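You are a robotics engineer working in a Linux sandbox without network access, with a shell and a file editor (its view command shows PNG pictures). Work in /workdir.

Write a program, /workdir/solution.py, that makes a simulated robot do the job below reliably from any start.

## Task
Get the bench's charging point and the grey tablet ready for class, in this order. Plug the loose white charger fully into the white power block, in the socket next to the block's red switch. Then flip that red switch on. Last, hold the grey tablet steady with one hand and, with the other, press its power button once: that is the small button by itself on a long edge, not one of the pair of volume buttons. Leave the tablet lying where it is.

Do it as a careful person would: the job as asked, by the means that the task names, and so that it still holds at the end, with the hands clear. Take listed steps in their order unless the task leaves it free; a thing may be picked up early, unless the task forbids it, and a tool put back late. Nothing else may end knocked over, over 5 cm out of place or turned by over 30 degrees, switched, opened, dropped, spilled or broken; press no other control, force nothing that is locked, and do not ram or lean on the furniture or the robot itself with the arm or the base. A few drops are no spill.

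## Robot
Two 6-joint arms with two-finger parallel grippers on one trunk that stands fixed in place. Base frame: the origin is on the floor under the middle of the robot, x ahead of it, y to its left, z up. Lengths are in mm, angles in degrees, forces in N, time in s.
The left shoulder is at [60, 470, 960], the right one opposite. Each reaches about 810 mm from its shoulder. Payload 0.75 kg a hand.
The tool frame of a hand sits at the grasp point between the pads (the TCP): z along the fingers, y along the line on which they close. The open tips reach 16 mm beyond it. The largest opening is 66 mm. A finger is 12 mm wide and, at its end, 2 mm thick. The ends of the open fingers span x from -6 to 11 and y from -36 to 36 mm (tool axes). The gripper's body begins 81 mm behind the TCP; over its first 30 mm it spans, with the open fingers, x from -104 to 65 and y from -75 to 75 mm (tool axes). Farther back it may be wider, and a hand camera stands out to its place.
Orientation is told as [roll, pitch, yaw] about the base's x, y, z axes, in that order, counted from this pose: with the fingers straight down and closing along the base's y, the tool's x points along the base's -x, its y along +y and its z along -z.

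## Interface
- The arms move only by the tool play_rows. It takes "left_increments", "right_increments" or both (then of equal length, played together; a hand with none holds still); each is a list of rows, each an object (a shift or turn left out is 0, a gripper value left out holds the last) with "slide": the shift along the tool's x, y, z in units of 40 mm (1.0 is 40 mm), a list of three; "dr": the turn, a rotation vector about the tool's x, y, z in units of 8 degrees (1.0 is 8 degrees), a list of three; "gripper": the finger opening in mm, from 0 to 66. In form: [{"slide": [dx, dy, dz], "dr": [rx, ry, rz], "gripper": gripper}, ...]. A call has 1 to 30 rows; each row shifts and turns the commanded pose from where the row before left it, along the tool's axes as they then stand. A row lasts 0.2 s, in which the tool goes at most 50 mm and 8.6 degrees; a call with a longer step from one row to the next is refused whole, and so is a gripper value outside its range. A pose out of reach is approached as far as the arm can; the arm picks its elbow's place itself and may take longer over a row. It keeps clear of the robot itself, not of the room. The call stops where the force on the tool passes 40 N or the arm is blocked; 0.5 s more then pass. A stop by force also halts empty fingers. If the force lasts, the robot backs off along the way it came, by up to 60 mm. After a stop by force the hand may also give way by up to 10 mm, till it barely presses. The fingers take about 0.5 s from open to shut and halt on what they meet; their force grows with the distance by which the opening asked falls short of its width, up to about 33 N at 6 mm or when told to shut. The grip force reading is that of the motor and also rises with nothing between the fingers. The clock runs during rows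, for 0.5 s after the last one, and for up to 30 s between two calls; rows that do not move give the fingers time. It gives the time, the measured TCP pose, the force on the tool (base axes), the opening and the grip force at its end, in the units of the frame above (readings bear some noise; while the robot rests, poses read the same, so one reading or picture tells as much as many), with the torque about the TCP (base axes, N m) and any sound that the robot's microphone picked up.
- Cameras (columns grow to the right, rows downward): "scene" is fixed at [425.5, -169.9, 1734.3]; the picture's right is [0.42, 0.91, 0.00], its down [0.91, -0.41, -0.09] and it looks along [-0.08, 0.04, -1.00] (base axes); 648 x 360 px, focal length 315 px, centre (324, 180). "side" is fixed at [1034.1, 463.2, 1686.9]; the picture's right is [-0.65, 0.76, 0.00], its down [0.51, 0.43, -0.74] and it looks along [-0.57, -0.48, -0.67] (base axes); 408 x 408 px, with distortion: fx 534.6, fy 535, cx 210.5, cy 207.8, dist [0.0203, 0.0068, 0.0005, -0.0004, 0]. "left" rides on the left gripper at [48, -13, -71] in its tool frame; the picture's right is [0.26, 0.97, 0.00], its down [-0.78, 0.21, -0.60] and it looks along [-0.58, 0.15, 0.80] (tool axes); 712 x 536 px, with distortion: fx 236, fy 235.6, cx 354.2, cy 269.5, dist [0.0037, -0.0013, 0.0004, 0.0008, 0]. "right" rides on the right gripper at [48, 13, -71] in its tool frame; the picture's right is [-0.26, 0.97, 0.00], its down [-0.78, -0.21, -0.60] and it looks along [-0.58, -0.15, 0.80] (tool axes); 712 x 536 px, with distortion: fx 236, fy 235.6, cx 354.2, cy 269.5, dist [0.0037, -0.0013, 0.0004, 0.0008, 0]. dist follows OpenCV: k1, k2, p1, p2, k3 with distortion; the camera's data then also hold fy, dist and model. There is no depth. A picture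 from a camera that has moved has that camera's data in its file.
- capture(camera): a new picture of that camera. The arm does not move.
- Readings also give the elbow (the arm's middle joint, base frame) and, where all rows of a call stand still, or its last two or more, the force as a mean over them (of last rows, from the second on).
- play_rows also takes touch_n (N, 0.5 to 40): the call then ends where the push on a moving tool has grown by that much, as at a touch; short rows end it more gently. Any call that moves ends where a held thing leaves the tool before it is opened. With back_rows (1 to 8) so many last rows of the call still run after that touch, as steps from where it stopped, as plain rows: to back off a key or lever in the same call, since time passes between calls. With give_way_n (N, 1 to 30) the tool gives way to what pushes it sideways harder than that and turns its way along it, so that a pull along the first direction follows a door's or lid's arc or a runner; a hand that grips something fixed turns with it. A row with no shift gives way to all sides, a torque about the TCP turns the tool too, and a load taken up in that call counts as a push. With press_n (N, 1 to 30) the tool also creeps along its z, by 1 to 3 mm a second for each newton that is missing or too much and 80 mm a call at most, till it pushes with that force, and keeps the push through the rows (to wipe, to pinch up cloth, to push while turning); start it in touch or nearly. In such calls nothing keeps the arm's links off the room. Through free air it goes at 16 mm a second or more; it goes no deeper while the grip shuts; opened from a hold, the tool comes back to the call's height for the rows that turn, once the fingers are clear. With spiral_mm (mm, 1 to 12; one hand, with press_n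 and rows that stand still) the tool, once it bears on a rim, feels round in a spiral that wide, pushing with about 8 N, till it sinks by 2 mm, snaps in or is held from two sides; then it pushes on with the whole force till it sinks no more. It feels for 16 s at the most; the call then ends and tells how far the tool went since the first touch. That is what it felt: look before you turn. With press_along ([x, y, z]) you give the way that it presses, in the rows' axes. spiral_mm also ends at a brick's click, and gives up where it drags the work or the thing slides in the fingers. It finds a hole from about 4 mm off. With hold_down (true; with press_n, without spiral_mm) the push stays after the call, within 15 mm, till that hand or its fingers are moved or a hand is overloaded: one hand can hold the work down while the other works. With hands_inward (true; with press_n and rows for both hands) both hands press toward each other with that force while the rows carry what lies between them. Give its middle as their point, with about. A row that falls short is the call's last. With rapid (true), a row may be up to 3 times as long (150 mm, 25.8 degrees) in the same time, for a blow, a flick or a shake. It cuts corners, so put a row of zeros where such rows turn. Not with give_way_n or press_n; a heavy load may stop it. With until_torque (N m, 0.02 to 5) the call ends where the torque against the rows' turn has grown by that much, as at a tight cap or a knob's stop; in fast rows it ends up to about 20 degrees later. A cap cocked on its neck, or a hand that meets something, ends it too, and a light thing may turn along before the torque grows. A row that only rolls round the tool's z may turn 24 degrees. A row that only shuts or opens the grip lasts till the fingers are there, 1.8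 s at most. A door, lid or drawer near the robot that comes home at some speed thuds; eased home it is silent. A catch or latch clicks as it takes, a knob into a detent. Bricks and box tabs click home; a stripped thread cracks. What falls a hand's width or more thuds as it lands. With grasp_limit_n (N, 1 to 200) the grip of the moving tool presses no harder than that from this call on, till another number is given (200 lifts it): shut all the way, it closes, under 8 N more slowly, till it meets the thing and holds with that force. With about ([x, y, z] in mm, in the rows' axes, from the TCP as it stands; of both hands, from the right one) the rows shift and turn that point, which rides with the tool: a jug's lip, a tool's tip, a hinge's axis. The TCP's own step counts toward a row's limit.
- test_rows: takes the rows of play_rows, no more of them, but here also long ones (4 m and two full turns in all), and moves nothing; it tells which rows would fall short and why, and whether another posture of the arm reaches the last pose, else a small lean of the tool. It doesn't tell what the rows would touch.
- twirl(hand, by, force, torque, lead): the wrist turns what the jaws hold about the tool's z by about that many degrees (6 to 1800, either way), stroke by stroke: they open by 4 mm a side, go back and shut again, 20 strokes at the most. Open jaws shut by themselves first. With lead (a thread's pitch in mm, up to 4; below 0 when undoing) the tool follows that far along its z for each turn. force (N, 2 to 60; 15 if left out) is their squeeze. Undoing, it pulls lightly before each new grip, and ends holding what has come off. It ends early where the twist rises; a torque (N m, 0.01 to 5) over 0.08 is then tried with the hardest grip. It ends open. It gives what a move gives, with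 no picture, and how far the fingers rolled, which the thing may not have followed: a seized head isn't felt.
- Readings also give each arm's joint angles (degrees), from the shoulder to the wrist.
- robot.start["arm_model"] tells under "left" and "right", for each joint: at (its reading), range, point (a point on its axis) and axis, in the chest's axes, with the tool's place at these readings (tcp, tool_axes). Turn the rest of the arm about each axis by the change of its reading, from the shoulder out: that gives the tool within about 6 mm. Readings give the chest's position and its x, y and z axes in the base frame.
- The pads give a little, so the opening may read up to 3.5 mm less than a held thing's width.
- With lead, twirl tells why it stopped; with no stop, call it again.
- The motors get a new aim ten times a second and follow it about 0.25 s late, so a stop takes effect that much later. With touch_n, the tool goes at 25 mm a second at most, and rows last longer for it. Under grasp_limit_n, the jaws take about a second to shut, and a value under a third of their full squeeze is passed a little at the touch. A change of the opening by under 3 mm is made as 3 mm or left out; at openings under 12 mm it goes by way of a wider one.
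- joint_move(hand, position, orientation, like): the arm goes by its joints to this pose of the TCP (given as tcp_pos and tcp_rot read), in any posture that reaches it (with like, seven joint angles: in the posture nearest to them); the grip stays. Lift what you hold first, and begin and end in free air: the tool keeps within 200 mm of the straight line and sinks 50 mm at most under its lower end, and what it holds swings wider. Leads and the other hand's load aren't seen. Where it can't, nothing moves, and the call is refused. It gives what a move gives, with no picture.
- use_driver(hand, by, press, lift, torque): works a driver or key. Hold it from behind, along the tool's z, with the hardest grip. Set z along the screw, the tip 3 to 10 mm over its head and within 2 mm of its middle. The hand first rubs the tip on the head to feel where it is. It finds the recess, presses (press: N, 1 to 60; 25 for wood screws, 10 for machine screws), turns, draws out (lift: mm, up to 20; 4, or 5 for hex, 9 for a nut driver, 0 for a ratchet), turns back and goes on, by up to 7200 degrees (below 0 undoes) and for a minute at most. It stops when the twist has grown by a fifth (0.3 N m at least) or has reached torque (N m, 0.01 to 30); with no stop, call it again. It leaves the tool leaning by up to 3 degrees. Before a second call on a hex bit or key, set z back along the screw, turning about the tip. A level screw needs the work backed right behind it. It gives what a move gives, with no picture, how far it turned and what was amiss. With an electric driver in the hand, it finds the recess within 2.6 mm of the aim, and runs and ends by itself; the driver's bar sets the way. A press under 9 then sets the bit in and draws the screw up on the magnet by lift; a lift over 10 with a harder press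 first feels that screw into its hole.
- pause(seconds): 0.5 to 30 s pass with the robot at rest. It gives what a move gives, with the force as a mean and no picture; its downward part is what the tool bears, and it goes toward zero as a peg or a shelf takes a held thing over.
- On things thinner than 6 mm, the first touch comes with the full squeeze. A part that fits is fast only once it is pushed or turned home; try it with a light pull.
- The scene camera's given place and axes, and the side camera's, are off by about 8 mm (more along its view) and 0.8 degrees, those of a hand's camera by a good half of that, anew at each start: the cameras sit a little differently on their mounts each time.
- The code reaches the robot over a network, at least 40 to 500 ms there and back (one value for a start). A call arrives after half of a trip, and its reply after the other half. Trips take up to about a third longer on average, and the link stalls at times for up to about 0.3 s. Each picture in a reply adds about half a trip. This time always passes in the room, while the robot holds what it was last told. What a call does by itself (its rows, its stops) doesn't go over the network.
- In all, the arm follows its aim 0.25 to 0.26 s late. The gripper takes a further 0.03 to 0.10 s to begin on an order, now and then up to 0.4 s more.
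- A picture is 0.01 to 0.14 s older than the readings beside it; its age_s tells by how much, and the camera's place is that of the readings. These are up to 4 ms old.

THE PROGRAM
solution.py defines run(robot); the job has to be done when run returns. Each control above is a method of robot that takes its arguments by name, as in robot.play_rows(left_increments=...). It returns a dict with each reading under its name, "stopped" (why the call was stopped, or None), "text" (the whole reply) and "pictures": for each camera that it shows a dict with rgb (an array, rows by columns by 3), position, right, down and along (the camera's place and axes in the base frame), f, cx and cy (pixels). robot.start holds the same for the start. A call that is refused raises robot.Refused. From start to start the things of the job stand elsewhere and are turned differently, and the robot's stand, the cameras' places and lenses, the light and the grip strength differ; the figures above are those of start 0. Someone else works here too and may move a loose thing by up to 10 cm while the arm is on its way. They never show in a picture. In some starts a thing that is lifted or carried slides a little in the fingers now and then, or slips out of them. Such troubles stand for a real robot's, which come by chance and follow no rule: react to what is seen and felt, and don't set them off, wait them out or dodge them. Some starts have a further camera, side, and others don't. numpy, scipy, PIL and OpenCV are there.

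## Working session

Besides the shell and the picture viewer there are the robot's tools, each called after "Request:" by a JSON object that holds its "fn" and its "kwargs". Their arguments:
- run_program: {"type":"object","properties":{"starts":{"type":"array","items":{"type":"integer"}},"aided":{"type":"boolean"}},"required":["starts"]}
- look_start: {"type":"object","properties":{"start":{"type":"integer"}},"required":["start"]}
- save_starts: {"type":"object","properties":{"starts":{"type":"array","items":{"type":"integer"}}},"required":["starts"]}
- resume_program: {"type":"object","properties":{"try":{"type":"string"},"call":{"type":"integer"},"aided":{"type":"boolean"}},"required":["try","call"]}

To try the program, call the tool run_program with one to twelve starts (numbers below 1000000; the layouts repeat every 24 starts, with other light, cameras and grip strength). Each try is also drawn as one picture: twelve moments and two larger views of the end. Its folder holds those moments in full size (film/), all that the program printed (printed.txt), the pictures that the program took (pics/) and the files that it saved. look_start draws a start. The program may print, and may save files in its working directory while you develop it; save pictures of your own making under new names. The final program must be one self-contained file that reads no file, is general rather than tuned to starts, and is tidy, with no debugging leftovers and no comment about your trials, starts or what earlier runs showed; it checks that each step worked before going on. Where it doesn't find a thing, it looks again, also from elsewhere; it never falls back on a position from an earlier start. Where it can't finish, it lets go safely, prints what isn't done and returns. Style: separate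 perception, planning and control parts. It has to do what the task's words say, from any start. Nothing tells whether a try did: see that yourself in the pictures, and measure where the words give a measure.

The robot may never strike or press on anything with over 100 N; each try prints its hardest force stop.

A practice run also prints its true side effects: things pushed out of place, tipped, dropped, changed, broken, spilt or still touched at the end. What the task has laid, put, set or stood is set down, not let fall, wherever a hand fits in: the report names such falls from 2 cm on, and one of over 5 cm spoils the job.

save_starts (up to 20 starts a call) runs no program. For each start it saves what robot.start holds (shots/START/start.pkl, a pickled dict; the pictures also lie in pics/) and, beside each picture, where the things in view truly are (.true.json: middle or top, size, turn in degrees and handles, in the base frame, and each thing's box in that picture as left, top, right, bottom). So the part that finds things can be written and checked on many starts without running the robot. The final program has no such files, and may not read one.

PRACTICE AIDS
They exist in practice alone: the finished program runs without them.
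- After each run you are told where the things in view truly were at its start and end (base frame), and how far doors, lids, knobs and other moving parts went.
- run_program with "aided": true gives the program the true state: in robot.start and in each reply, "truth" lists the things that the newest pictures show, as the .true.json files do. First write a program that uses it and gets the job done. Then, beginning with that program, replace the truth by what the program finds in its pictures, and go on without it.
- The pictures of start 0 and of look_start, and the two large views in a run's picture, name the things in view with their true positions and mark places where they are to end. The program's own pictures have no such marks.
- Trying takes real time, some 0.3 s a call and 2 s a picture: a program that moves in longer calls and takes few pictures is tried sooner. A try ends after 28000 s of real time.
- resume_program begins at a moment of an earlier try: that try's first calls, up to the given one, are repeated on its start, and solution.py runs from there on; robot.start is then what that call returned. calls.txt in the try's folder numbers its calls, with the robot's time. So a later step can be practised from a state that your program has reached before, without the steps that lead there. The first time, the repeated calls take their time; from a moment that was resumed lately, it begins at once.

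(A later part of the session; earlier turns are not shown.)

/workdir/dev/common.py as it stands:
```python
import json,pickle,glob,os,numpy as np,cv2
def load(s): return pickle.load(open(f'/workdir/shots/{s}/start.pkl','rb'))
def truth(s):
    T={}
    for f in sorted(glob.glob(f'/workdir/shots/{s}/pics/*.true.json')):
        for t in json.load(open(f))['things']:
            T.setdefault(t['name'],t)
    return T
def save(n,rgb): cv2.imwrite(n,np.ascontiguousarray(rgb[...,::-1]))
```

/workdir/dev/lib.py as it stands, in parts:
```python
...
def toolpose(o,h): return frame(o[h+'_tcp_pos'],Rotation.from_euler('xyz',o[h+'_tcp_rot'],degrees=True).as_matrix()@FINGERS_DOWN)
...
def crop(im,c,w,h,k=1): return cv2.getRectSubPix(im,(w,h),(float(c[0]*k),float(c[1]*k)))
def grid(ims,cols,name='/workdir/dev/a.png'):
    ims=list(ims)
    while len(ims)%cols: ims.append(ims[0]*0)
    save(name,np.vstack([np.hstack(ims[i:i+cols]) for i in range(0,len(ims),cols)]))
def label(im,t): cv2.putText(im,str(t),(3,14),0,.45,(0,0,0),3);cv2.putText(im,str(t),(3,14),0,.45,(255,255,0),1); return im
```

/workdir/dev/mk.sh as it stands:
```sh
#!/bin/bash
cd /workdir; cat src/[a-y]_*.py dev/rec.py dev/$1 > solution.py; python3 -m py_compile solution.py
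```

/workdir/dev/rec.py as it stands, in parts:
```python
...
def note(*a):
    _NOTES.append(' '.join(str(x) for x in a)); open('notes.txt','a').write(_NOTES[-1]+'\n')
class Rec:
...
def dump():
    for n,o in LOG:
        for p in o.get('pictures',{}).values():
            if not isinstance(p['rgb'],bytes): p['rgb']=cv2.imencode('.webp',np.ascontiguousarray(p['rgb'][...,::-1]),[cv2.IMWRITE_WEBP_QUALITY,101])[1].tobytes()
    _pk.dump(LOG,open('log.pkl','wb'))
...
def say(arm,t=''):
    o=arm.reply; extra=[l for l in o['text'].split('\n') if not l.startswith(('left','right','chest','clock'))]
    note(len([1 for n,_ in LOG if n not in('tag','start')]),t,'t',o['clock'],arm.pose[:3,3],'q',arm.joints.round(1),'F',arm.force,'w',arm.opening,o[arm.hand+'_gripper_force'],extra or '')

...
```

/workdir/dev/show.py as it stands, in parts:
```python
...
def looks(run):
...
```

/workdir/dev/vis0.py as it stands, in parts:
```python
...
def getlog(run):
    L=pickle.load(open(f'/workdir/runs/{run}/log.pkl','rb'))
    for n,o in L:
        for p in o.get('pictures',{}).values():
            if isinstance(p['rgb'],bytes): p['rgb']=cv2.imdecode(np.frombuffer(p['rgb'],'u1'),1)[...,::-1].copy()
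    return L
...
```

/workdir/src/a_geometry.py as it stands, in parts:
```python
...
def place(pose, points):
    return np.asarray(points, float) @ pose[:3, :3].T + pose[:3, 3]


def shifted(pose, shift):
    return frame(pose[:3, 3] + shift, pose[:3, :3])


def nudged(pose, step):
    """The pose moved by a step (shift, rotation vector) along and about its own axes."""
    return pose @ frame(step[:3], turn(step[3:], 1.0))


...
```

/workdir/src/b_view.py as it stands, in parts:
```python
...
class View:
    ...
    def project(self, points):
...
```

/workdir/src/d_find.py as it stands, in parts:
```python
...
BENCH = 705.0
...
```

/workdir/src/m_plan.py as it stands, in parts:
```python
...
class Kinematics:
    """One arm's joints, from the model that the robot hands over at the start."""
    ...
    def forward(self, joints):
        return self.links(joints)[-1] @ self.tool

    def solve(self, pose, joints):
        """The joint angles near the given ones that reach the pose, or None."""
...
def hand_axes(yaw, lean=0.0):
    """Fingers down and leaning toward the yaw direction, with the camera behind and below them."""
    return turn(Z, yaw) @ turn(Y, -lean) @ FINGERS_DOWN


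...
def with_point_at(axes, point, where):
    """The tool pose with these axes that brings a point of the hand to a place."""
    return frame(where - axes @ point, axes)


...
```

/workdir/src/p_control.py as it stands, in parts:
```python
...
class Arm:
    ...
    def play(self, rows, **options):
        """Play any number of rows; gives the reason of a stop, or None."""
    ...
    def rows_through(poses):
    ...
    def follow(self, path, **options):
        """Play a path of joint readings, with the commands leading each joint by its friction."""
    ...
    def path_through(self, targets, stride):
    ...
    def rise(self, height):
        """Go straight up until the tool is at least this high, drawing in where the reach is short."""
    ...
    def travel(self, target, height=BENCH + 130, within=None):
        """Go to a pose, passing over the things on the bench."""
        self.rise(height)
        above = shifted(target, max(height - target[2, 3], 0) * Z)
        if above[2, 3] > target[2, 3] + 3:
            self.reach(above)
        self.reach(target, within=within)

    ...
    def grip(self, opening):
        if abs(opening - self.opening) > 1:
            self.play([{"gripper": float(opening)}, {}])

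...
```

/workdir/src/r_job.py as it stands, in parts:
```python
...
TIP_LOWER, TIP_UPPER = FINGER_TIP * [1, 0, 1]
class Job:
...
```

```bash
cd /workdir; ls runs; cat runs/018_start1/notes.txt; ls runs/018_start1; cat dev/show.py dev/t13.py dev/t15.py dev/t19.py dev/lib.py
```

```text
004_start0
005_start0
007_start1
008_start10
008_start12
008_start19
008_start2
008_start3
008_start6
009_start0
010_start0
011_start0
012_start0
013_start0
014_start0
015_start0
016_start0
017_start0
018_start1
018_start10
018_start12
018_start3
grasp (np.float64(-0.0), np.float64(24.99999999999999)) [297.68 -57.21 745.18] -149.60791101838197 0.9571468705932299 [ 0.   -0.01 -0.03  0.07 -0.16 -0.  ]
  approach 0.94 124 [-0.47 -0.86  2.23  0.21  0.36  0.17] [ -1.26   3.33 -63.58  -0.71  -1.5    0.2 ]
  approach 0.88 126 [ 0.95  0.06 -1.1   0.06  0.33  0.24] [ -0.55  -0.14 -23.3    0.23  -0.62   0.26]
  approach 0.76 128 [ 0.42 -0.82  0.62 -0.31 -0.28  0.5 ] [ 0.58  0.28  0.72 -0.32 -0.01  0.61]
23 shut t 41.1 [298.2  -56.32 751.89] q [  56.    58.    58.9    9.6   86.6 -157.5] F [ -9.7 -12.8   4.4] w 29.0 27.8 
  hold 0.74 0.74 [-0.2   0.33  0.16 -0.57 -0.06 -0.98]
  hold 0.81 0.8 [ 0.03 -0.03  0.13  0.21 -0.04 -0.2 ]
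30 over t 54.0 [ 627.68 -288.23  839.52] q [  9.7  56.6  43.8  25.3  77.4 -86. ] F [17.8  3.  -5.6] w 29.0 28.2 
  hold 0.56 0.85 [ 0.64 -0.41 -7.31 -0.11 -9.34  0.14]
  socket 0.94 112 [-0.25  4.65 29.68] [-0.99 -9.53 -0.23]
  hold 0.86 0.82 [ 0.22  0.    0.25 -0.13  0.03  0.19]
  socket 0.94 100 [ 0.58 -2.01 15.76] [-0.35  0.1  -0.1 ]
  hold 0.75 0.84 [ 0.41  0.02 -1.71 -0.21 -3.57  0.08]
  socket 0.93 98 [-0.88  3.35  5.84] [-0.09 -3.51 -0.12]
  hold 0.85 0.83 [-0.05  0.03  0.05  0.08 -0.11  0.01]
  socket 0.91 92 [-1.49 -0.22  4.06] [ 0.17  0.07 -0.07]
  hold 0.87 0.86 [ 0.01 -0.   -0.06  0.04 -0.04  0.04]
  socket 0.94 92 [-1.34 -0.46 -0.15] [0.46 0.07 0.49]
  hold 0.83 0.82 [-0.02  0.04  0.09  0.05 -0.21  0.  ]
  socket 0.93 94 [-1.43  1.14  5.68] [-0.13 -0.47  0.07]
  hold 0.8 0.83 [-0.01 -0.05 -0.04 -0.09 -0.03 -0.03]
  socket 0.93 93 [-1.01 -0.65  3.08] [ 0.15  0.03 -0.23]
58 down t 86.5 [ 630.37 -283.48  808.69] q [ 14.1  64.6  31.2  12.   83.5 -77.9] F [6.  1.7 4.2] w 29.0 28.1 
59 press t 90.2 [ 631.17 -280.79  795.7 ] q [ 14.3  64.9  33.2  12.3  80.5 -78.1] F [-8.5 -1.7  0.7] w 29.2 28.0 ['the right tool went since the first touch: [0.8, 1.9, -7.5]', 'stopped in row 10 (right hand): it sank and bears again, or is held from two sides; the commanded pose is now the measured one']
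  hold 0.74 0.86 [-0.86 -0.45  1.8   0.46  7.37 -0.05]
  socket 0.91 92 [  2.73  -2.54 -14.27] [-0.24  7.08 -0.3 ]
{'name': 'charger', 'centre': [629.0, -284.0, 774.0], 'size': [44.0, 30.0, 63.0], 'yaw': 90.0, 'tilt': 3, 'foot_top_z': [742.0, 807.0]}
  proud 0.89 0.96 [ 1.72  0.82  1.83 -0.37  0.2  -0.1 ] {'name': 'charger', 'centre': [627.0, -284.0, 775.0], 'size': [44.0, 30.0, 63.0], 'yaw': 90.0, 'tilt': 1, 'foot_top_z': [743.0, 806.0]}
69 ontop t 106.9 [ 630.61 -283.25  824.69] q [18.1 42.5 74.3 -0.1 37.9 -0. ] F [1.8 2.2 7.8] w 0.0 20.9 
70 pushed t 110.8 [ 637.3  -282.31  822.74] q [18.  42.2 76.9  0.  31.4 -0.2] F [ 4.4  2.  32. ] w 0.0 21.3 
  proud 0.88 0.94 [ 1.37  0.93  1.23 -0.25  0.11  0.04] {'name': 'charger', 'centre': [627.0, -285.0, 774.0], 'size': [44.0, 30.0, 63.0], 'yaw': 90.0, 'tilt': 0, 'foot_top_z': [743.0, 806.0]}
81 ontop t 130.2 [ 630.41 -285.05  823.79] q [18.1 42.5 74.6 -0.7 37.7  0.3] F [-1.6 -1.1  8.9] w 0.0 21.9 
82 pushed t 134.1 [ 637.1  -283.51  822.34] q [18.  42.1 77.2 -0.6 31.1  0.1] F [ 2.7  1.1 31.8] w 0.0 22.1 
  proud 0.87 0.94 [ 1.72  0.72  0.96 -0.05  0.05  0.08] {'name': 'charger', 'centre': [627.0, -284.0, 774.0], 'size': [44.0, 30.0, 63.0], 'yaw': 90.0, 'tilt': 1, 'foot_top_z': [742.0, 806.0]}
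  rocker 1.0 16 [-0.54  0.47  4.03 -0.    0.09  0.14]
  rocker 1.0 23 [-1.36 -0.3  -0.6   0.03 -0.09  0.06]
99 tap10 t 160.7 [ 559.8  -278.1   787.79] q [21.1 39.6 85.5 -0.5 39.7  0.7] F [ 5.9  1.8 -8.8] w 0.0 20.0 ['heard: click']
  switch 0.9 0.9333333333333333 0.3157894736842105 -12.0
  rocker 1.0 16 [ 0.2   1.27  0.66 -0.    0.02 -0.08]
  rocker 1.0 15 [-0.72 -0.07 -0.02  0.03 -0.   -0.03]
113 tap10 t 183.9 [ 560.4  -279.7   783.98] q [21.  40.1 85.4 -0.8 39.6  0.7] F [-1.6 -0.3 -8.2] w 0.0 21.9 ['heard: click']
  switch 0.88 0.4457924524943034 0.7537986259711417 12.0
  button (0.89, 179, array([-2.96,  2.47, -0.52,  0.12, -0.29,  0.09])) 78.5
  holdfit 1.0 106 [ 0.32 -0.08  0.55  0.11 -0.06 -0.13] [ 0.    0.04  0.16 -1.27  1.24  0.25] -90.00000000000003 36.00000000000001
134 touch[-0.11  0.34  0.16] t 227.1 [357.79  84.55 733.91] q [  42.3   40.4  107.2   78.3   24.6 -116.9] F [-6.6  8.   8. ] w 66.0 0.0 
135 hold[ 2.78 -4.52  0.01] t 231.0 [360.67  79.69 733.77] q [  42.2   41.   107.2   84.7   24.7 -122.8] F [-1.6  2.2 16.2] w 66.0 0.1 
  presser 67.48894116413669 23.34136655487386 37.116739047687304
  near 0.99 186 1.0 [ 2.37 -7.15 -0.09  0.24 -0.15  0.49] [0.18 0.27 0.28 0.16 0.2  0.14] [419.0, 0.0, 712.0]
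  near 0.99 165 1.0 [-0.89 -1.71  0.55 -0.11  0.08 -0.05] [0.17 0.29 0.23 0.16 0.15 0.13] [420.0, 0.0, 712.0]
  near 0.93 137 1.0 [ 0.89  0.34  0.26  0.06 -0.03 -0.1 ] [0.25 0.6  0.3  0.29 0.13 0.14] [420.0, 0.0, 712.0]
  start [ 78.3  -76.57  -3.99] [-10.6 -10.4   6.1]
147 tap2 t 249.6 [419.37 -16.08 726.75] q [ 46.1  54.   72.4  26.3  39.4 -41. ] F [14.2 15.3 -8.7] w 0.0 20.1 ['heard: click']
lit True
calls.txt
film
film.png
log.pkl
notes.txt
pics
printed.txt
solution.py
"""show.py run idx... : overlay of the fits made on each hand picture"""
import sys; sys.path.insert(0,'/workdir/dev')
from lib import *
def looks(run):
    L=getlog(run); out=[]; last=None
    for n,o in L:
        if n=='capture': last=o
        elif n=='tag' and o['name']=='look':
            p=dict(last['pictures'][o['hand']]); 
            if isinstance(p['rgb'],bytes): p['rgb']=cv2.imdecode(np.frombuffer(p['rgb'],np.uint8),1)[...,::-1].copy()
            v=View(p,o['pose'],finger_solids(o['tool'],o['opening'])); out.append(dict(view=v,tool=o['tool'],opening=o['opening'],fits=[],reply=last,hand=o['hand']))
        elif n=='tag' and o['name']=='fit' and out: out[-1]['fits'].append(o)
    return out
MODELS=dict(charger_model=charger_model,block_model=block_model(),tablet_model=tablet_model,rocker_model=rocker_model(-12))
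if __name__=='__main__':
    LK=looks(sys.argv[1])
    if len(sys.argv)==2:
        for i,l in enumerate(LK): print(i,l['hand'],l['opening'],[(f['model'][:4],round(f['fit'][1],2)) for f in l['fits']])
        sys.exit()
    ims=[]
    for i in map(int,sys.argv[2:]):
        l=LK[i]; im=l['view'].rgb.copy(); 
        best={}
        for f in l['fits']:
            if f['model'] in MODELS and (f['model'] not in best or f['fit'][1]>best[f['model']]['fit'][1]): best[f['model']]=f
        for f in best.values(): draw(l['view'],MODELS[f['model']],f['fit'][0],im)
        ims.append(label(im,f"{i} {[(m[:4],round(f['fit'][1],2)) for m,f in best.items()]}"))
    grid(ims,2 if len(ims)>1 else 1)
from show import *
L=getlog(sys.argv[1])
t0=float(sys.argv[2]); t1=float(sys.argv[3]); ck=0
for n,o in L:
    if 'clock' in o: ck=o['clock']
    if not t0<=ck<=t1 or n=='tag': continue
    if n=='capture':
        t=[x for x in o.get('truth',[]) if x['name']=='tablet' and x['centre'][1]<400]
        print('  cap',list(o['pictures']),t and (t[0]['centre'],t[0]['yaw']))
    elif n=='play_rows':
        h='left' if 'left_increments' in o['args'] else 'right'
        print(o['clock'],h,len(o['args'][h+'_increments']),{k:v for k,v in o['args'].items() if 'incr' not in k and k!='press_along'},o[h+'_tcp_pos'],o[h+'_ft_force'],o.get('heard'),o['stopped'])
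from show import *
L=getlog(sys.argv[1]); ck=0; prev=None; last=L[0][1]
for n,o in L:
    if 'clock' in o: ck=o['clock']; last=o
    t=[x for x in o.get('truth',[]) if x['name']==sys.argv[2]]
    if t:
        s=str([{k:v for k,v in c.items() if k in('centre','yaw','foot_top_z','tilt')} for c in t])
        if s!=prev: print(ck,list(o['pictures']),last['left_tcp_pos'],last['right_tcp_pos'],s)
        prev=s
from show import *
ims=[]
for run,idx in (('014_start0',(7,8,9,10,11)),('016_start0',(7,8,9,10,11,12,13))):
    LK=looks(run)
    for i in idx:
        l=LK[i]; c=max([f for f in l['fits'] if f['model']=='charger_model'],key=lambda f:f['fit'][1])['fit'][0]; b=[f for f in l['fits'] if f['model']=='block_model'][0]['fit'][0]
        t={x['name']:x for x in l['reply'].get('truth',[])}['charger']
        print(run,i,'tool',l['tool'][:3,3],'block',b[:3,3],Rotation.from_matrix(b[:3,:3]).as_rotvec(degrees=True),'ch-in-block',place(inv(b),c[:3,3]),'true',np.array(t['centre'])-[627,-285,746],t['tilt'])
        if i in idx[-3:]:
            im=draw(l['view'],charger_model,c,k=2); draw(l['view'],block_model(),b,im,k=2,col=(255,0,255)); ims.append(crop(im,(345,170),660,660,2))
grid(ims,3)
import glob,pickle,json,sys
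for _f in sorted(glob.glob('/workdir/src/[a-y]_*.py')): exec(compile(open(_f).read(),_f,'exec'),globals())
from common import load,truth,save
from vis0 import pics,getlog
np.set_printoptions(precision=2,suppress=True,linewidth=200)
def toolpose(o,h): return frame(o[h+'_tcp_pos'],Rotation.from_euler('xyz',o[h+'_tcp_rot'],degrees=True).as_matrix()@FINGERS_DOWN)
def draw(view,model,pose,im=None,k=1,col=(0,255,0)):
    if im is None: im=cv2.resize(view.rgb,None,fx=k,fy=k,interpolation=cv2.INTER_CUBIC)
    e=visible_edges(view,model,pose); P=place(pose,e.point); u=(view.project(P)+.5)*k-.5; n=view.outward(P,e.along@pose[:3,:3].T)
    for a,b in zip(u,n): cv2.line(im,tuple((a*16).astype(int)),tuple(((a+b*4)*16).astype(int)),col,1,cv2.LINE_AA,4)
    return im
def crop(im,c,w,h,k=1): return cv2.getRectSubPix(im,(w,h),(float(c[0]*k),float(c[1]*k)))
def grid(ims,cols,name='/workdir/dev/a.png'):
    ims=list(ims)
    while len(ims)%cols: ims.append(ims[0]*0)
    save(name,np.vstack([np.hstack(ims[i:i+cols]) for i in range(0,len(ims),cols)]))
def label(im,t): cv2.putText(im,str(t),(3,14),0,.45,(0,0,0),3);cv2.putText(im,str(t),(3,14),0,.45,(255,255,0),1); return im
```

```bash
cd /workdir; cat runs/018_start1/printed.txt | head -30; python3 - <<'E'
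import json,glob
f=sorted(glob.glob('shots/10/pics/*scene*.true.json'))
for t in json.load(open(f[0])): print(t)
E
```

```text
time_s
things
```

```bash
cd /workdir; python3 - <<'E'
import json,glob
f=sorted(glob.glob('shots/10/pics/*scene*.true.json'))
for t in json.load(open(f[0]))['things']: print(t)
E
cat dev/common.py | head -40; python3 - <<'E'
import json,glob
for s in range(24):
    d={}
    for f in sorted(glob.glob(f'/workdir/shots/{s}/pics/*.true.json')):
        for t in json.load(open(f))['things']: d.setdefault(t['name'],t)
    c=d.get('charger'); b=d.get('power block switch'); t=d.get('grey tablet power button')
    print(s,c and (c['centre'],c['yaw']),b and b.get('centre'),t and t['centre'])
E
```

```text
{'name': 'charger', 'centre': [367.0, 49.0, 736.0], 'size': [44.0, 30.0, 63.0], 'yaw': 112.0, 'tilt': 0, 'foot_top_z': [705.0, 768.0], 'box': [324, 145, 337, 169]}
{'name': 'desk socket', 'centre': [627.0, -185.0, 746.0], 'size': [84.0, 84.0, 20.0], 'yaw': -90.0, 'tilt': 0, 'foot_top_z': [736.0, 756.0], 'box': [379, 260, 424, 307]}
{'name': 'power block switch', 'centre': [547.0, -180.0, 748.0], 'handles': [[546.0, -180.0, 754.0]], 'moves': 'turns', 'axis': [0.0, 1.0, 0.0], 'pivot': [547.0, -180.0, 747.0], 'now': -12.0, 'shut_open': [-12.0, 12.0], 'box': [362, 263, 378, 277]}
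{'name': 'tablet', 'centre': [340.0, 170.0, 710.0], 'size': [138.0, 10.0, 213.0], 'yaw': 90.0, 'tilt': 90, 'foot_top_z': [705.0, 715.0], 'box': [288, 71, 383, 147]}
{'name': 'grey tablet power button', 'centre': [418.0, 102.0, 712.0], 'handles': [[418.0, 100.0, 712.0]], 'moves': 'slides', 'axis': [0.0, 1.0, 0.0], 'now': -0.0, 'shut_open': [0.0, 0.0]}
{'name': 'charging plug', 'centre': [465.0, 151.0, 708.0], 'size': [12.0, 7.0, 30.0], 'yaw': 0.0, 'tilt': 90, 'foot_top_z': [705.0, 712.0], 'box': [376, 126, 383, 140]}
{'name': 'charging lead', 'centre': [539.0, 4.0, 711.0], 'corners': [[689.0, 29.0, 707.0], [465.0, 130.0, 708.0], [383.0, 10.0, 752.0], [650.0, -44.0, 707.0]], 'top_z': 752.0, 'box': [331, 140, 450, 230]}
import json,pickle,glob,os,numpy as np,cv2
def load(s): return pickle.load(open(f'/workdir/shots/{s}/start.pkl','rb'))
def truth(s):
    T={}
    for f in sorted(glob.glob(f'/workdir/shots/{s}/pics/*.true.json')):
        for t in json.load(open(f))['things']:
            T.setdefault(t['name'],t)
    return T
def save(n,rgb): cv2.imwrite(n,np.ascontiguousarray(rgb[...,::-1]))
0 ([291.0, -62.0, 736.0], -65.0) [547.0, -280.0, 748.0] [418.0, 2.0, 712.0]
1 ([296.0, -56.0, 736.0], -150.0) [547.0, -280.0, 748.0] [418.0, 2.0, 712.0]
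2 ([282.0, -137.0, 736.0], 130.0) [547.0, -280.0, 748.0] None
3 ([350.0, -7.0, 736.0], 3.0) [497.0, -230.0, 748.0] None
4 ([325.0, -144.0, 736.0], 146.0) [497.0, -280.0, 748.0] [368.0, 2.0, 712.0]
5 ([348.0, -20.0, 737.0], -103.0) [547.0, -230.0, 748.0] None
6 ([237.0, -100.0, 736.0], 145.0) [497.0, -230.0, 748.0] [368.0, 52.0, 712.0]
7 ([321.0, -87.0, 736.0], -95.0) [547.0, -230.0, 748.0] [418.0, 52.0, 712.0]
8 ([289.0, -77.0, 736.0], -78.0) [547.0, -230.0, 748.0] [418.0, 52.0, 712.0]
9 ([239.0, -68.0, 737.0], -127.0) [497.0, -230.0, 748.0] [368.0, 52.0, 712.0]
10 ([367.0, 49.0, 736.0], 112.0) [547.0, -180.0, 748.0] [418.0, 102.0, 712.0]
11 ([352.0, 5.0, 736.0], -53.0) [547.0, -180.0, 748.0] None
12 ([320.0, 6.0, 736.0], 78.0) [547.0, -180.0, 748.0] None
13 ([331.0, -30.0, 736.0], 69.0) [497.0, -230.0, 748.0] [368.0, 52.0, 712.0]
14 ([408.0, 11.0, 736.0], 70.0) [547.0, -230.0, 748.0] None
15 ([279.0, -90.0, 736.0], -39.0) [547.0, -280.0, 748.0] None
16 ([404.0, -158.0, 736.0], 116.0) [547.0, -280.0, 748.0] [418.0, 2.0, 712.0]
17 ([362.0, -39.0, 736.0], -40.0) [547.0, -230.0, 748.0] None
18 ([306.0, -75.0, 736.0], -6.0) [497.0, -230.0, 748.0] [368.0, 52.0, 712.0]
19 ([350.0, -57.0, 737.0], 53.0) [547.0, -230.0, 748.0] [418.0, 52.0, 712.0]
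20 ([392.0, -140.0, 736.0], -60.0) [547.0, -280.0, 748.0] None
21 ([305.0, -73.0, 736.0], -82.0) [547.0, -230.0, 748.0] [418.0, 52.0, 712.0]
22 ([324.0, -30.0, 736.0], -19.0) [547.0, -230.0, 748.0] None
23 ([305.0, -56.0, 736.0], 108.0) [547.0, -180.0, 748.0] None
```

```bash
cd /workdir/dev; cat e6.py | head -40; cat > t22.py <<'E'
from show import *
def jac(k,q,p=None):
    links=k.links(q); tool=links[-1]@k.tool
    axes=np.einsum("nij,nj->ni",links[:,:3,:3],k.axes); pts=np.einsum("nij,nj->ni",links[:,:3,:3],k.points)+links[:,:3,3]
    return np.hstack([np.cross(axes,(tool[:3,3] if p is None else p)-pts)/1000,axes])
D=[]
for run in sys.argv[1:]:
    L=getlog(run); st=L[0][1]
    for h in ('right','left'):
        k=Kinematics(st,h); cmd=toolpose(st,h); prev=None
        for n,o in L[1:]:
            if n!='play_rows' or h+'_increments' not in o['args']: continue
            q=k.solve(toolpose(o,h),np.array(o[h+'_joint angles'])[Kinematics.JOINTS])
            if q is None: prev=None; continue
            for r in o['args'][h+'_increments']: cmd=nudged(cmd,np.r_[40*np.array(r.get('slide',[0,0,0])),8*np.array(r.get('dr',[0,0,0]))])
            if o['stopped'] or 'press_n' in o['args']: cmd=toolpose(o,h); prev=None; continue
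            qc=k.solve(cmd,q)
            if qc is None: prev=None; continue
            tau=-jac(k,q)@np.r_[o[h+'_ft_force'],o[h+'_wrist_torque']]
            if prev is not None and np.abs(q-prev[0]).max()<6: D.append(np.r_[qc-q-prev[1],tau-prev[2],tau])
            prev=(q,qc-q,tau)
D=np.array(D); print(len(D))
for j in range(6):
    x,y=D[:,j],D[:,6+j]; s=x@y/(x@x); print(j,'Nm/deg',round(s,3),'resid',np.std(y-s*x).round(3),'std y',y.std().round(3),'tau range',np.percentile(D[:,12+j],[2,50,98]))
E
python3 t22.py 018_start1 018_start3 017_start0 016_start0
```

```text
def run(robot):
    robot=Rec(robot); job=Job(robot); L=job.left; job.right.park()
    def T():
        o=robot.capture(camera='side'); t=[x for x in o.get('truth',[]) if (x['name']=='tablet' and x['centre'][1]<400) or 'power button' in x['name']]
        return [{k:v for k,v in c.items() if k in('centre','yaw','foot_top_z')} for c in t]
    tab=None
    for spot,opening,yaw,lean,force in (((20,0),66,None,35,8),((45,5),0,None,35,8),((70,5),0,None,35,8),((50,22),0,None,35,8),((30,10),66,-90,38,8),((30,10),66,None,35,14)):
        fit=job.find(TABLET,L,tab); tab=levelled(L.learn(fit,715))
        if tab[0,0]<0: tab=tab@frame(rotation=turn(Z,180))
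        p=place(tab,[*spot,0]); tool=plan_poke(L.kinematics,p,heading(p-L.kinematics.shoulder) if yaw is None else yaw,lean,TIP_LOWER)
        tool=inv(tab)@tool
        L.move(shifted(tab@tool,45*Z),within=5.0)
        fit=fit_model(L.look(),tablet_model,tab,[4,4,4,1,1,1.5]); tab=levelled(fit.pose); tool=tab@tool
        L.grip(opening)
        note(spot,opening,yaw,lean,force,'before',T())
        L.move(shifted(tool,10*Z),stride=12.0,within=3.0)
        L.follow(L.path_through([shifted(tool,2*Z)],4.0)); say(L,'near'+str(L.pose[:3,3]-tool[:3,3]))
        L.press(-Z,force,3.0,hold_down=True); say(L,'hold'+str(L.pose[:3,3]-tool[:3,3])); note('   ',T())
        robot.pause(seconds=8); note('   ',T())
        L.rise(BENCH+130)
    note('   ',T())
    dump()
188
0 Nm/deg 1.462 resid 1.355 std y 1.38 tau range [-2.24  0.09  2.  ]
1 Nm/deg 0.65 resid 3.403 std y 3.505 tau range [-4.79 -0.49  4.86]
2 Nm/deg 3.442 resid 4.559 std y 5.287 tau range [-6.6   0.52  6.51]
3 Nm/deg 0.401 resid 0.358 std y 0.384 tau range [-0.55 -0.01  0.62]
4 Nm/deg -0.876 resid 4.007 std y 4.031 tau range [-5.76  0.38  6.63]
5 Nm/deg 0.057 resid 0.082 std y 0.086 tau range [-0.11  0.01  0.1 ]
```

View /workdir/runs/018_start1/film.png

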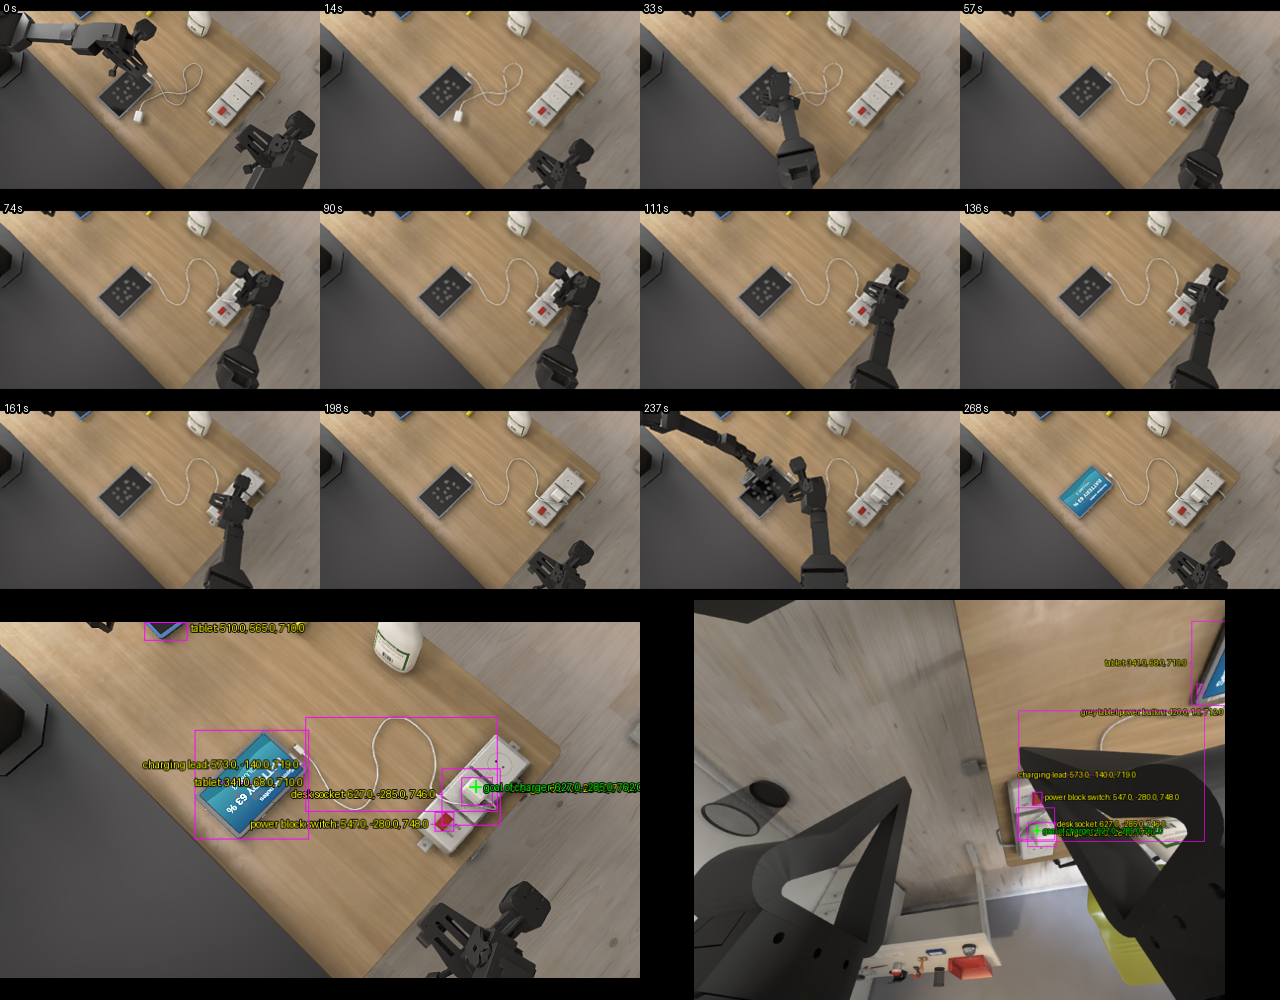

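```bash
cd /workdir/dev; cat > e8.py <<'E'
def run(robot):
    robot=Rec(robot); job=Job(robot); R=job.right; k=R.kinematics
    def jac(q,p):
        links=k.links(q); axes=np.einsum("nij,nj->ni",links[:,:3,:3],k.axes); pts=np.einsum("nij,nj->ni",links[:,:3,:3],k.points)+links[:,:3,3]
        return np.cross(axes,p-pts)/1000
    R.grip(0)
    for p,yaw,lean in (((430,-250,705),30,30),((430,-250,705),90,35),((672,-285,756),17,25),((672,-285,756),90,40)):
        tool=with_point_at(hand_axes(yaw,lean),TIP_LOWER,np.array(p,float))
        R.travel(shifted(tool,25*Z),within=3.0)
        R.follow(R.path_through([shifted(tool,-6*Z)],4.0)); say(R,'touch')
        R.play([{}]*3); q0=R.joints.copy(); cmd=q0+R.slack; say(R,'still'); J=jac(q0,place(k.forward(q0),TIP_LOWER))
        kp=np.array([8,8,8,1,1,1.])
        for F in (10,20,30,40,50):
            new=q0+np.array([0,1.2,0,0,0,0])+J@[0,0,-F]/kp
            st=R.play(R.rows_through([k.forward(cmd),k.forward(new)])+[{}]*3); cmd=new
            note(F,'cmd-q',cmd-R.joints,'dq',R.joints-q0,'F',R.force,'tau',-J@R.force,'tip',place(k.forward(R.joints),TIP_LOWER)-place(k.forward(q0),TIP_LOWER),'T',R.reply['right_wrist_torque'],st)
            if st: break
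        R.slack=R.PLAY*0
        R.rise(BENCH+150)
    dump()
E
./mk.sh e8.py
```

```text
(no output)
```

Request:
{"fn": "run_program", "kwargs": {"starts": [1], "aided": true}}

```text
start 1: the program crashed; ended at 67 s after 36 calls; force stops 3, the hardest at 54 N; side effects: none; picture: runs/019_start1/film.png
truly, at the start (base frame, mm): charger middle [296.0, -56.0, 736.0], turned -150.0 degrees; desk socket middle [627.0, -285.0, 746.0], turned -90.0 degrees; power block switch middle [547.0, -280.0, 748.0], turned to -12.0 degrees (shut -12.0, open 12.0); tablet middle [340.0, 70.0, 710.0], turned 90.0 degrees; grey tablet power button middle [418.0, 2.0, 712.0], slid to -0.0 (shut 0.0, open 0.0); charging plug middle [465.0, 51.0, 708.0], turned 0.0 degrees; charging lead middle [501.0, -76.0, 711.0]; spray bottle trigger middle [780.0, 13.0, 930.0], turned to -0.0 degrees (shut 0.0, open 20.0)
truly, at the end (base frame, mm): charger middle [296.0, -56.0, 736.0], turned -150.0 degrees; desk socket middle [627.0, -285.0, 746.0], turned -90.0 degrees; power block switch middle [547.0, -280.0, 748.0], turned to -12.0 degrees (shut -12.0, open 12.0); tablet middle [340.0, 70.0, 710.0], turned 90.0 degrees; charging lead middle [501.0, -76.0, 711.0]; spray bottle trigger middle [780.0, 13.0, 930.0], turned to -0.0 degrees (shut 0.0, open 20.0); charging plug middle [465.0, 51.0, 708.0], turned 0.0 degrees; spray bottle middle [780.0, 50.0, 840.0], turned 90.0 degrees
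truly, parts that move: power block switch turns from -12 (shut) to 12 (open) degrees: -12 at the start, -12 to -12 on the way, -12 at the end; grey tablet power button slides from 0 (shut) to 0 (open) mm: -0 at the start, -0 to -0 on the way, -0 at the end; spray bottle trigger turns from 0 (shut) to 20 (open) degrees: -0 at the start, -0 to -0 on the way, -0 at the end
Traceback (most recent call last):
  File "solution.py", line 1334, in run
    R.travel(shifted(tool,25*Z),within=3.0)
    ~~~~~~~~^^^^^^^^^^^^^^^^^^^^^^^^^^^^^^^
  File "solution.py", line 877, in travel
    self.reach(above)
    ~~~~~~~~~~^^^^^^^
  File "solution.py", line 860, in reach
    if not any(self.move(target, **options) for _ in range(3)):
           ~~~^^^^^^^^^^^^^^^^^^^^^^^^^^^^^^^^^^^^^^^^^^^^^^^^
  File "solution.py", line 860, in <genexpr>
    if not any(self.move(target, **options) for _ in range(3)):
               ~~~~~~~~~^^^^^^^^^^^^^^^^^^^
  File "solution.py", line 850, in move
    if self.follow(self.path_through(targets, stride)):
                   ~~~~~~~~~~~~~~~~~^^^^^^^^^^^^^^^^^
  File "solution.py", line 840, in path_through
    raise Trouble(f"the {self.hand} hand cannot reach {target[:3, 3].round()}")
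<run_path>.Trouble: the right hand cannot reach [ 672. -289.  835.]
```

```bash
cd /workdir; cat runs/019*/notes.txt
```

```text
5 touch t 10.9 [ 429.8 -249.1  723.8] q [ 31.   34.2 123.9   2.1  -8.5  -0.8] F [-0.4  1.2  0.8] w 0.0 0.3 ['stops so far: 1, the hardest at 40 N', 'stopped in row 9 (right hand): the force on the tool passed its limit at 40 N (the readings are from after the stop); the commanded pose is now the measured one']
6 still t 12.4 [ 430.1 -249.6  723.8] q [ 31.   34.2 123.9   3.1  -8.5  -1.9] F [ 0.  -1.6  1.7] w 0.0 0.1 ['stops so far: 1, the hardest at 40 N']
10 cmd-q [ 0.11  1.76  0.4   1.71  0.67 -1.59] dq [-0.11 -0.02 -0.13 -1.7   0.35  1.59] F [1.2 1.4 4.2] tau [-0.25  2.26  1.72  0.02  0.76 -0.01] tip [-0.09  0.12 -0.  ] T [0.23, -0.43, -0.06] None
20 cmd-q [-0.02  2.36  0.67 -0.23  1.44  0.21] dq [ 0.02 -0.08 -0.13  0.24  0.61 -0.22] F [7.7 2.4 7.4] tau [ 0.81  5.19  5.26 -0.03  2.27  0.01] tip [-0.61 -0.16 -0.01] T [0.15, -0.34, 0.09] None
30 cmd-q [-0.05  3.    1.02 -1.3   1.87  1.26] dq [ 0.05 -0.18 -0.22  1.32  1.2  -1.26] F [ 9.2  3.4 12.2] tau [ 0.77  7.73  7.14 -0.02  3.11  0.01] tip [-1.21 -0.75  0.08] T [0.22, -0.53, 0.07] None
40 cmd-q [-0.05  3.7   1.25 -1.16  2.26  1.04] dq [ 0.05 -0.34 -0.18  1.18  1.82 -1.04] F [ 8.9  3.7 15.1] tau [ 0.59  8.95  7.71 -0.01  3.38  0.01] tip [-2.77 -1.41  0.08] T [0.34, -0.74, 0.08] None
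50 cmd-q [-0.08  4.36  1.78 -1.97  2.22  1.83] dq [ 0.08 -0.46 -0.44  2.    2.89 -1.83] F [ 9.9  6.4 18.2] tau [-0.19 10.87  9.43  0.04  4.1  -0.01] tip [-3.77 -1.72  0.07] T [0.4, -0.8, -0.05] None
18 touch t 35.3 [ 430.3 -252.7  724.3] q [  15.3   40.3  111.    65.4   37.9 -131.3] F [-18.4  -9.7  27.5] w 0.4 1.5 ['stops so far: 1, the hardest at 40 N']
19 still t 36.8 [ 430.4 -252.7  724.3] q [  15.3   40.3  111.    65.4   37.9 -131.3] F [-18.   -9.   27.3] w 0.4 1.6 ['stops so far: 1, the hardest at 40 N']
10 cmd-q [ 0.    1.73  0.24 -0.45 -0.84 -0.01] dq [-0.   -0.01 -0.02 -0.1   0.06  0.01] F [-13.7  -6.9  29. ] tau [-0.46  8.23 -1.58  0.09 -3.67 -0.11] tip [-0.1  0.   0.1] T [-0.26, -0.03, -0.22] None
20 cmd-q [-0.09  2.31  0.48 -0.65 -1.53 -0.33] dq [ 0.09 -0.08 -0.04 -0.45 -0.04  0.33] F [ 1.1 -1.6  2.6] tau [ 0.83  1.24  0.74 -0.1   0.17  0.01] tip [-0.31  0.04  0.19] T [-0.25, -0.1, -0.13] stopped in row 4 (right hand): the force on the tool passed its limit at 43 N (the readings are from after the stop); the commanded pose is now the measured one
28 touch t 53.7 [ 673.3 -286.   772.2] q [16.7 56.2 58.2  0.  40.5 -0.4] F [-29.   -9.7   8.9] w 0.0 0.1 ['stops so far: 2, the hardest at 43 N']
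29 still t 55.2 [ 673.3 -286.   772.1] q [16.7 56.3 58.1  0.  40.7 -0.4] F [-28.   -8.9   8.1] w 0.0 0.2 ['stops so far: 2, the hardest at 43 N']
10 cmd-q [ 0.04  2.04  0.39 -0.18  0.86  0.18] dq [-0.04 -0.04  0.06  0.18 -0.02 -0.18] F [ 4.9  2.2 11.2] tau [-0.45  8.27  5.72 -0.1   2.   -0.  ] tip [-0.11 -0.07  0.1 ] T [-0.24, 0.26, 0.02] None
20 cmd-q [-0.    2.82  0.94  0.03  1.51  0.16] dq [ 0.   -0.02 -0.04 -0.03  0.17 -0.16] F [-5.2 -1.4 11.8] tau [-0.1   6.44  2.47 -0.02 -0.09 -0.  ] tip [-0.22 -0.14  0.3 ] T [0.06, -0.63, 0.02] None
30 cmd-q [ 0.01  3.62  1.44 -0.07  2.19  0.16] dq [-0.01 -0.02 -0.1   0.07  0.32 -0.16] F [-1.7  0.1 13.2] tau [-0.37  8.11  4.2  -0.09  0.79 -0.  ] tip [-0.46 -0.12  0.4 ] T [0.08, -0.88, -0.07] None
40 cmd-q [ 0.    4.39  1.98 -0.    2.87  0.01] dq [-0.    0.01 -0.19  0.    0.48 -0.  ] F [14.5  4.3 17.3] tau [ 0.03 14.19 11.07  0.01  4.47  0.  ] tip [-0.59 -0.23  0.4 ] T [0.21, -0.57, -0.08] None
50 cmd-q [ 0.01  5.28  2.33 -0.03  3.61 -0.16] dq [-0.01 -0.08 -0.1   0.03  0.58  0.16] F [15.3  4.3 17.8] tau [ 0.18 14.67 11.5   0.04  4.67  0.  ] tip [-1.13 -0.31  0.7 ] T [0.34, -0.93, -0.12] None
```

```bash
cd /workdir/dev; cat > t23.py <<'E'
from show import *
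for run in sys.argv[1:]:
    try: L=getlog(run)
    except Exception as e: continue
    print(run); P=[(i,o) for i,(n,o) in enumerate(L) if n=='play_rows' and 'right_increments' in o['args']]
    for j,(i,o) in enumerate(P):
        if 'snap' in (o.get('heard') or '') or 'spiral_mm' in o['args']:
            for _,p in P[j-1:j+1]:
                rows=p['args']['right_increments']; s=sum(40*np.array(r.get('slide',[0,0,0])) for r in rows); T=toolpose(p,'right')
                print('  ',p['clock'],len(rows),'slide',T[:3,:3]@s,{k:v for k,v in p['args'].items() if 'incr' not in k and k!='press_along'},p['right_tcp_pos'],p['right_tcp_rot'],p['right_ft_force'],p.get('heard'),(p['stopped'] or '')[:60])
E
python3 t23.py 010_start0 011_start0 012_start0 013_start0 014_start0 015_start0 016_start0 017_start0 018_start1 018_start3
```

```text
010_start0
   50.4 4 slide [ -0.65  -1.5  -12.22] {} [622.1, -280.2, 800.5] [-1.2, -27.4, 94.0] [-0.9, -0.3, 6.1] None 
   59.0 10 slide [0. 0. 0.] {'press_n': 20, 'spiral_mm': 4} [621.3, -277.0, 787.1] [-1.0, -28.3, 92.7] [-11.8, -1.2, 0.5] None stopped in row 10 (right hand): it sank and bears again, or 
011_start0
   55.8 4 slide [ 1.77 -0.23 -9.37] {} [621.0, -280.5, 799.4] [-1.3, -28.7, 92.6] [-18.0, -0.7, 6.5] None 
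   59.9 10 slide [0. 0. 0.] {'press_n': 20, 'spiral_mm': 4} [621.7, -279.4, 783.6] [-0.2, -28.8, 92.0] [-14.1, -2.1, 0.6] snap stopped in row 10 (right hand): it sank and bears again, or 
012_start0
013_start0
014_start0
   58.3 5 slide [ -7.49  -1.38 -31.91] {} [621.4, -283.4, 792.5] [-1.9, -27.9, 92.4] [5.1, 2.2, 5.1] None 
   62.3 10 slide [0. 0. 0.] {'press_n': 24.0, 'spiral_mm': 4.0} [620.3, -282.3, 776.1] [-1.4, -29.1, 92.0] [-21.4, -3.7, 0.2] snap stopped in row 10 (right hand): it sank and bears again, or 
015_start0
016_start0
   65.8 3 slide [ -2.48   2.88 -12.94] {} [624.2, -280.4, 814.3] [1.5, -20.5, 91.3] [-28.1, -6.4, 6.5] None 
   77.9 10 slide [0. 0. 0.] {'press_n': 24.0, 'spiral_mm': 4.0} [624.6, -274.3, 798.3] [0.8, -20.2, 91.4] [-30.7, -5.4, -3.5] None stopped in row 10 (right hand): it sank and bears again, or 
017_start0
018_start1
   86.5 4 slide [ -0.19  -0.93 -13.53] {} [629.8, -284.2, 808.8] [2.0, -11.8, 90.5] [6.0, 1.7, 4.2] None 
   90.2 10 slide [0. 0. 0.] {'press_n': 24.0, 'spiral_mm': 4.0} [630.6, -281.5, 795.8] [1.4, -12.2, 90.3] [-8.5, -1.7, 0.7] None stopped in row 10 (right hand): it sank and bears again, or 
018_start3
   50.6 5 slide [ -3.78  -1.75 -24.62] {} [579.0, -234.4, 808.3] [3.2, -15.6, 90.5] [6.3, 2.2, 4.7] None 
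   54.4 10 slide [0. 0. 0.] {'press_n': 24.0, 'spiral_mm': 4.0} [579.5, -234.4, 792.4] [3.2, -15.9, 89.9] [1.7, 0.0, 1.2] None stopped in row 10 (right hand): it sank and bears again, or 
```

```bash
cd /workdir/dev; python3 show.py 018_start1 | tr '\n' ';' | cut -c1-1800; echo; cat ../runs/018_start3/notes.txt | cut -c1-260 | sed -n 5,40p
```

```text
0 right 66.0 [('bloc', 0.99)];1 right 66.0 [('char', 0.96), ('char', 0.95), ('char', 0.65), ('char', 0.65)];2 right 66.0 [('char', 0.94)];3 right 66.0 [('char', 0.88)];4 right 66.0 [('char', 0.76)];5 right 29.0 [('char', 0.74), ('char', 0.74)];6 right 29.0 [('char', 0.81), ('char', 0.8)];7 right 29.0 [('char', 0.56), ('char', 0.85), ('bloc', 0.94)];8 right 29.0 [('char', 0.86), ('char', 0.82), ('bloc', 0.94)];9 right 29.0 [('char', 0.75), ('char', 0.84), ('bloc', 0.93)];10 right 29.0 [('char', 0.85), ('char', 0.83), ('bloc', 0.91)];11 right 29.0 [('char', 0.87), ('char', 0.86), ('bloc', 0.94)];12 right 29.0 [('char', 0.83), ('char', 0.82), ('bloc', 0.93)];13 right 29.0 [('char', 0.8), ('char', 0.83), ('bloc', 0.93)];14 right 29.2 [('char', 0.74), ('char', 0.86), ('bloc', 0.91)];15 right 66.0 [('char', 0.89), ('bloc', 0.96)];16 right 65.6 [('char', 0.88), ('bloc', 0.94)];17 right 65.6 [('char', 0.87), ('bloc', 0.94)];18 right 0.0 [('rock', 1.0)];19 right 0.0 [('rock', 1.0)];20 right 66.0 [('bloc', 0.9), ('bloc', 0.82), ('rock', 0.93), ('rock', 0.32)];21 right 0.0 [('rock', 1.0)];22 right 0.0 [('rock', 1.0)];23 right 65.6 [('bloc', 0.85), ('bloc', 0.88), ('rock', 0.45), ('rock', 0.75)];24 right 65.6 [('tabl', 0.94)];25 right 65.6 [('tabl', 0.89), ('fing', 0.93)];26 left 66.0 [('tabl', 1.0)];27 left 66.0 [('tabl', 1.0)];28 right 65.6 [('toge', 0.99), ('butt', 1.0)];29 right 65.6 [('toge', 0.99), ('butt', 1.0)];30 right 65.6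 [('toge', 0.93), ('butt', 1.0)];31 right 65.6 [];

24 shut t 31.9 [354.28 -11.92 751.98] q [  53.2   62.7   46.9   13.    81.3 -132.9] F [ 0.   0.4 -0.1] w 29.0 31.2 
  hold 0.79 0.79 [-0.41 -1.06 -0.5   0.3   0.76 -0.11]
  hold 0.83 0.83 [ 0.11 -0.02  0.03 -0.02  0.02 -0.04]
30 over t 40.6 [ 583.27 -237.54  843.66] q [ 19.1  48.9  55.8  16.5  72.2 -76.5] F [18.2  6.9  1.4] w 29.0 31.0 
  hold 0.73 0.83 [-0.23  0.52 -4.37  0.26  1.16 -0.06]
  socket 0.98 111 [ 2.48  2.43 35.11] [ 1.27  1.49 -0.22]
  hold 0.72 0.73 [-0.19 -0.    0.45  0.33  0.34  0.16]
  socket 0.95 103 [ 0.62  0.24 14.  ] [0.87 0.2  0.15]
  hold 0.76 0.8 [ 0.53  0.12 -0.28  0.27 -0.48 -0.05]
  socket 0.95 94 [ 0.35 -1.46  1.95] [ 0.41 -0.69 -0.5 ]
  hold 0.79 0.79 [-0.02  0.09 -0.06  0.15 -0.08 -0.04]
  socket 0.93 95 [-0.09 -0.06  5.52] [ 0.09 -0.05 -0.02]
41 down t 50.6 [ 583.04 -238.43  807.88] q [ 19.   53.   54.9  16.7  71.  -77.4] F [6.3 2.2 4.7] w 29.0 31.1 
42 press t 54.4 [ 583.48 -238.4   791.97] q [ 18.9  54.3  55.6  17.2  68.8 -77.6] F [1.7 0.  1.2] w 29.0 31.0 ['the right tool went since the first touch: [0.3, 1.0, -7.7]', 'stopped in row 10 (right hand): it sank and bears again, or is held from two sides; t
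  hold 0.77 0.74 [ 0.15  0.12  0.37 -0.08 -0.49 -0.1 ]
  socket 0.94 91 [  2.19   1.78 -15.38] [ 0.28  0.28 -0.55]
{'name': 'charger', 'centre': [578.0, -234.0, 775.0], 'size': [44.0, 30.0, 63.0], 'yaw': -90.0, 'tilt': 3, 'foot_top_z': [742.0, 807.0]}
  proud 0.91 0.95 [-1.05 -0.86  2.48 -0.03  0.2   0.11] {'name': 'charger', 'centre': [577.0, -234.0, 775.0], 'size': [44.0, 30.0, 63.0], 'yaw': -90.0, 'tilt': 0, 'foot_top_z': [743.0, 806.0]}
52 ontop t 66.8 [ 582.49 -239.05  825.21] q [23.9 37.5 83.9  1.5 34.2 -0.5] F [2.9 1.9 8.8] w 0.0 24.2 
53 pushed t 70.4 [ 587.63 -237.63  823.77] q [23.8 37.2 86.3  1.6 28.1 -0.6] F [ 1.6 -0.7 32.6] w 0.0 24.2 
  proud 0.94 0.98 [-1.51 -1.16  2.15 -0.09 -0.35  0.3 ] {'name': 'charger', 'centre': [577.0, -234.0, 774.0], 'size': [44.0, 30.0, 63.0], 'yaw': -90.0, 'tilt': 2, 'foot_top_z': [742.0, 807.0]}
64 ontop t 86.1 [ 582.39 -238.24  824.81] q [23.9 37.6 83.9  1.7 34.  -0.6] F [3.7 2.1 8.3] w 0.0 24.4 
65 pushed t 89.7 [ 587.74 -237.39  823.  ] q [23.9 37.3 86.3  0.9 28.1 -0.3] F [ 2.2 -0.1 32.8] w 0.0 24.4 
  proud 0.94 0.94 [-2.38 -0.93  1.29 -0.01 -0.54 -0.03] {'name': 'charger', 'centre': [577.0, -233.0, 774.0], 'size': [44.0, 30.0, 63.0], 'yaw': -90.0, 'tilt': 4, 'foot_top_z': [741.0, 807.0]}
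76 ontop t 105.5 [ 583.17 -240.46  824.4 ] q [23.6 37.6 84.   1.8 34.  -0.5] F [2.4 1.4 7.6] w 0.0 22.0 
77 pushed t 109.0 [ 587.83 -240.37  823.16] q [23.5 37.1 86.4  1.8 28.3 -0.7] F [-0.6 -1.5 33.3] w 0.0 22.5 
  proud 0.95 0.94 [-1.86 -0.73  1.01  0.28 -0.49  0.12] {'name': 'charger', 'centre': [577.0, -234.0, 773.0], 'size': [44.0, 30.0, 63.0], 'yaw': -90.0, 'tilt': 4, 'foot_top_z': [740.0, 806.0]}
92 ontop t 129.1 [ 583.29 -240.23  823.82] q [23.8 37.7 83.8  1.2 34.1 -0.5] F [4.7 0.  8.5] w 0.0 24.1 
93 pushed t 132.7 [ 587.55 -240.04  822.48] q [23.6 37.3 86.3  1.1 28.5 -0.4] F [-2.4 -3.8 32.3] w 0.0 23.3 
```

```bash
cd /workdir/dev; cat > t24.py <<'E'
from show import *
ims=[]
for run,idx in (('018_start1',(15,17,23)),('018_start3',(12,14,15))):
    LK=looks(run)
    for i in idx:
        if i>=len(LK): continue
        l=LK[i]; b=[f for f in l['fits'] if f['model']=='block_model'][0]['fit'][0]
        c=l['view'].project(place(b,[0,0,15.]))
        im=cv2.resize(l['view'].rgb,None,fx=2.5,fy=2.5,interpolation=cv2.INTER_CUBIC)
        ims.append(label(crop(im,c,440,440,2.5),f'{run} {i}'))
grid(ims,3)
E
python3 t24.py
```

```text
(no output)
```

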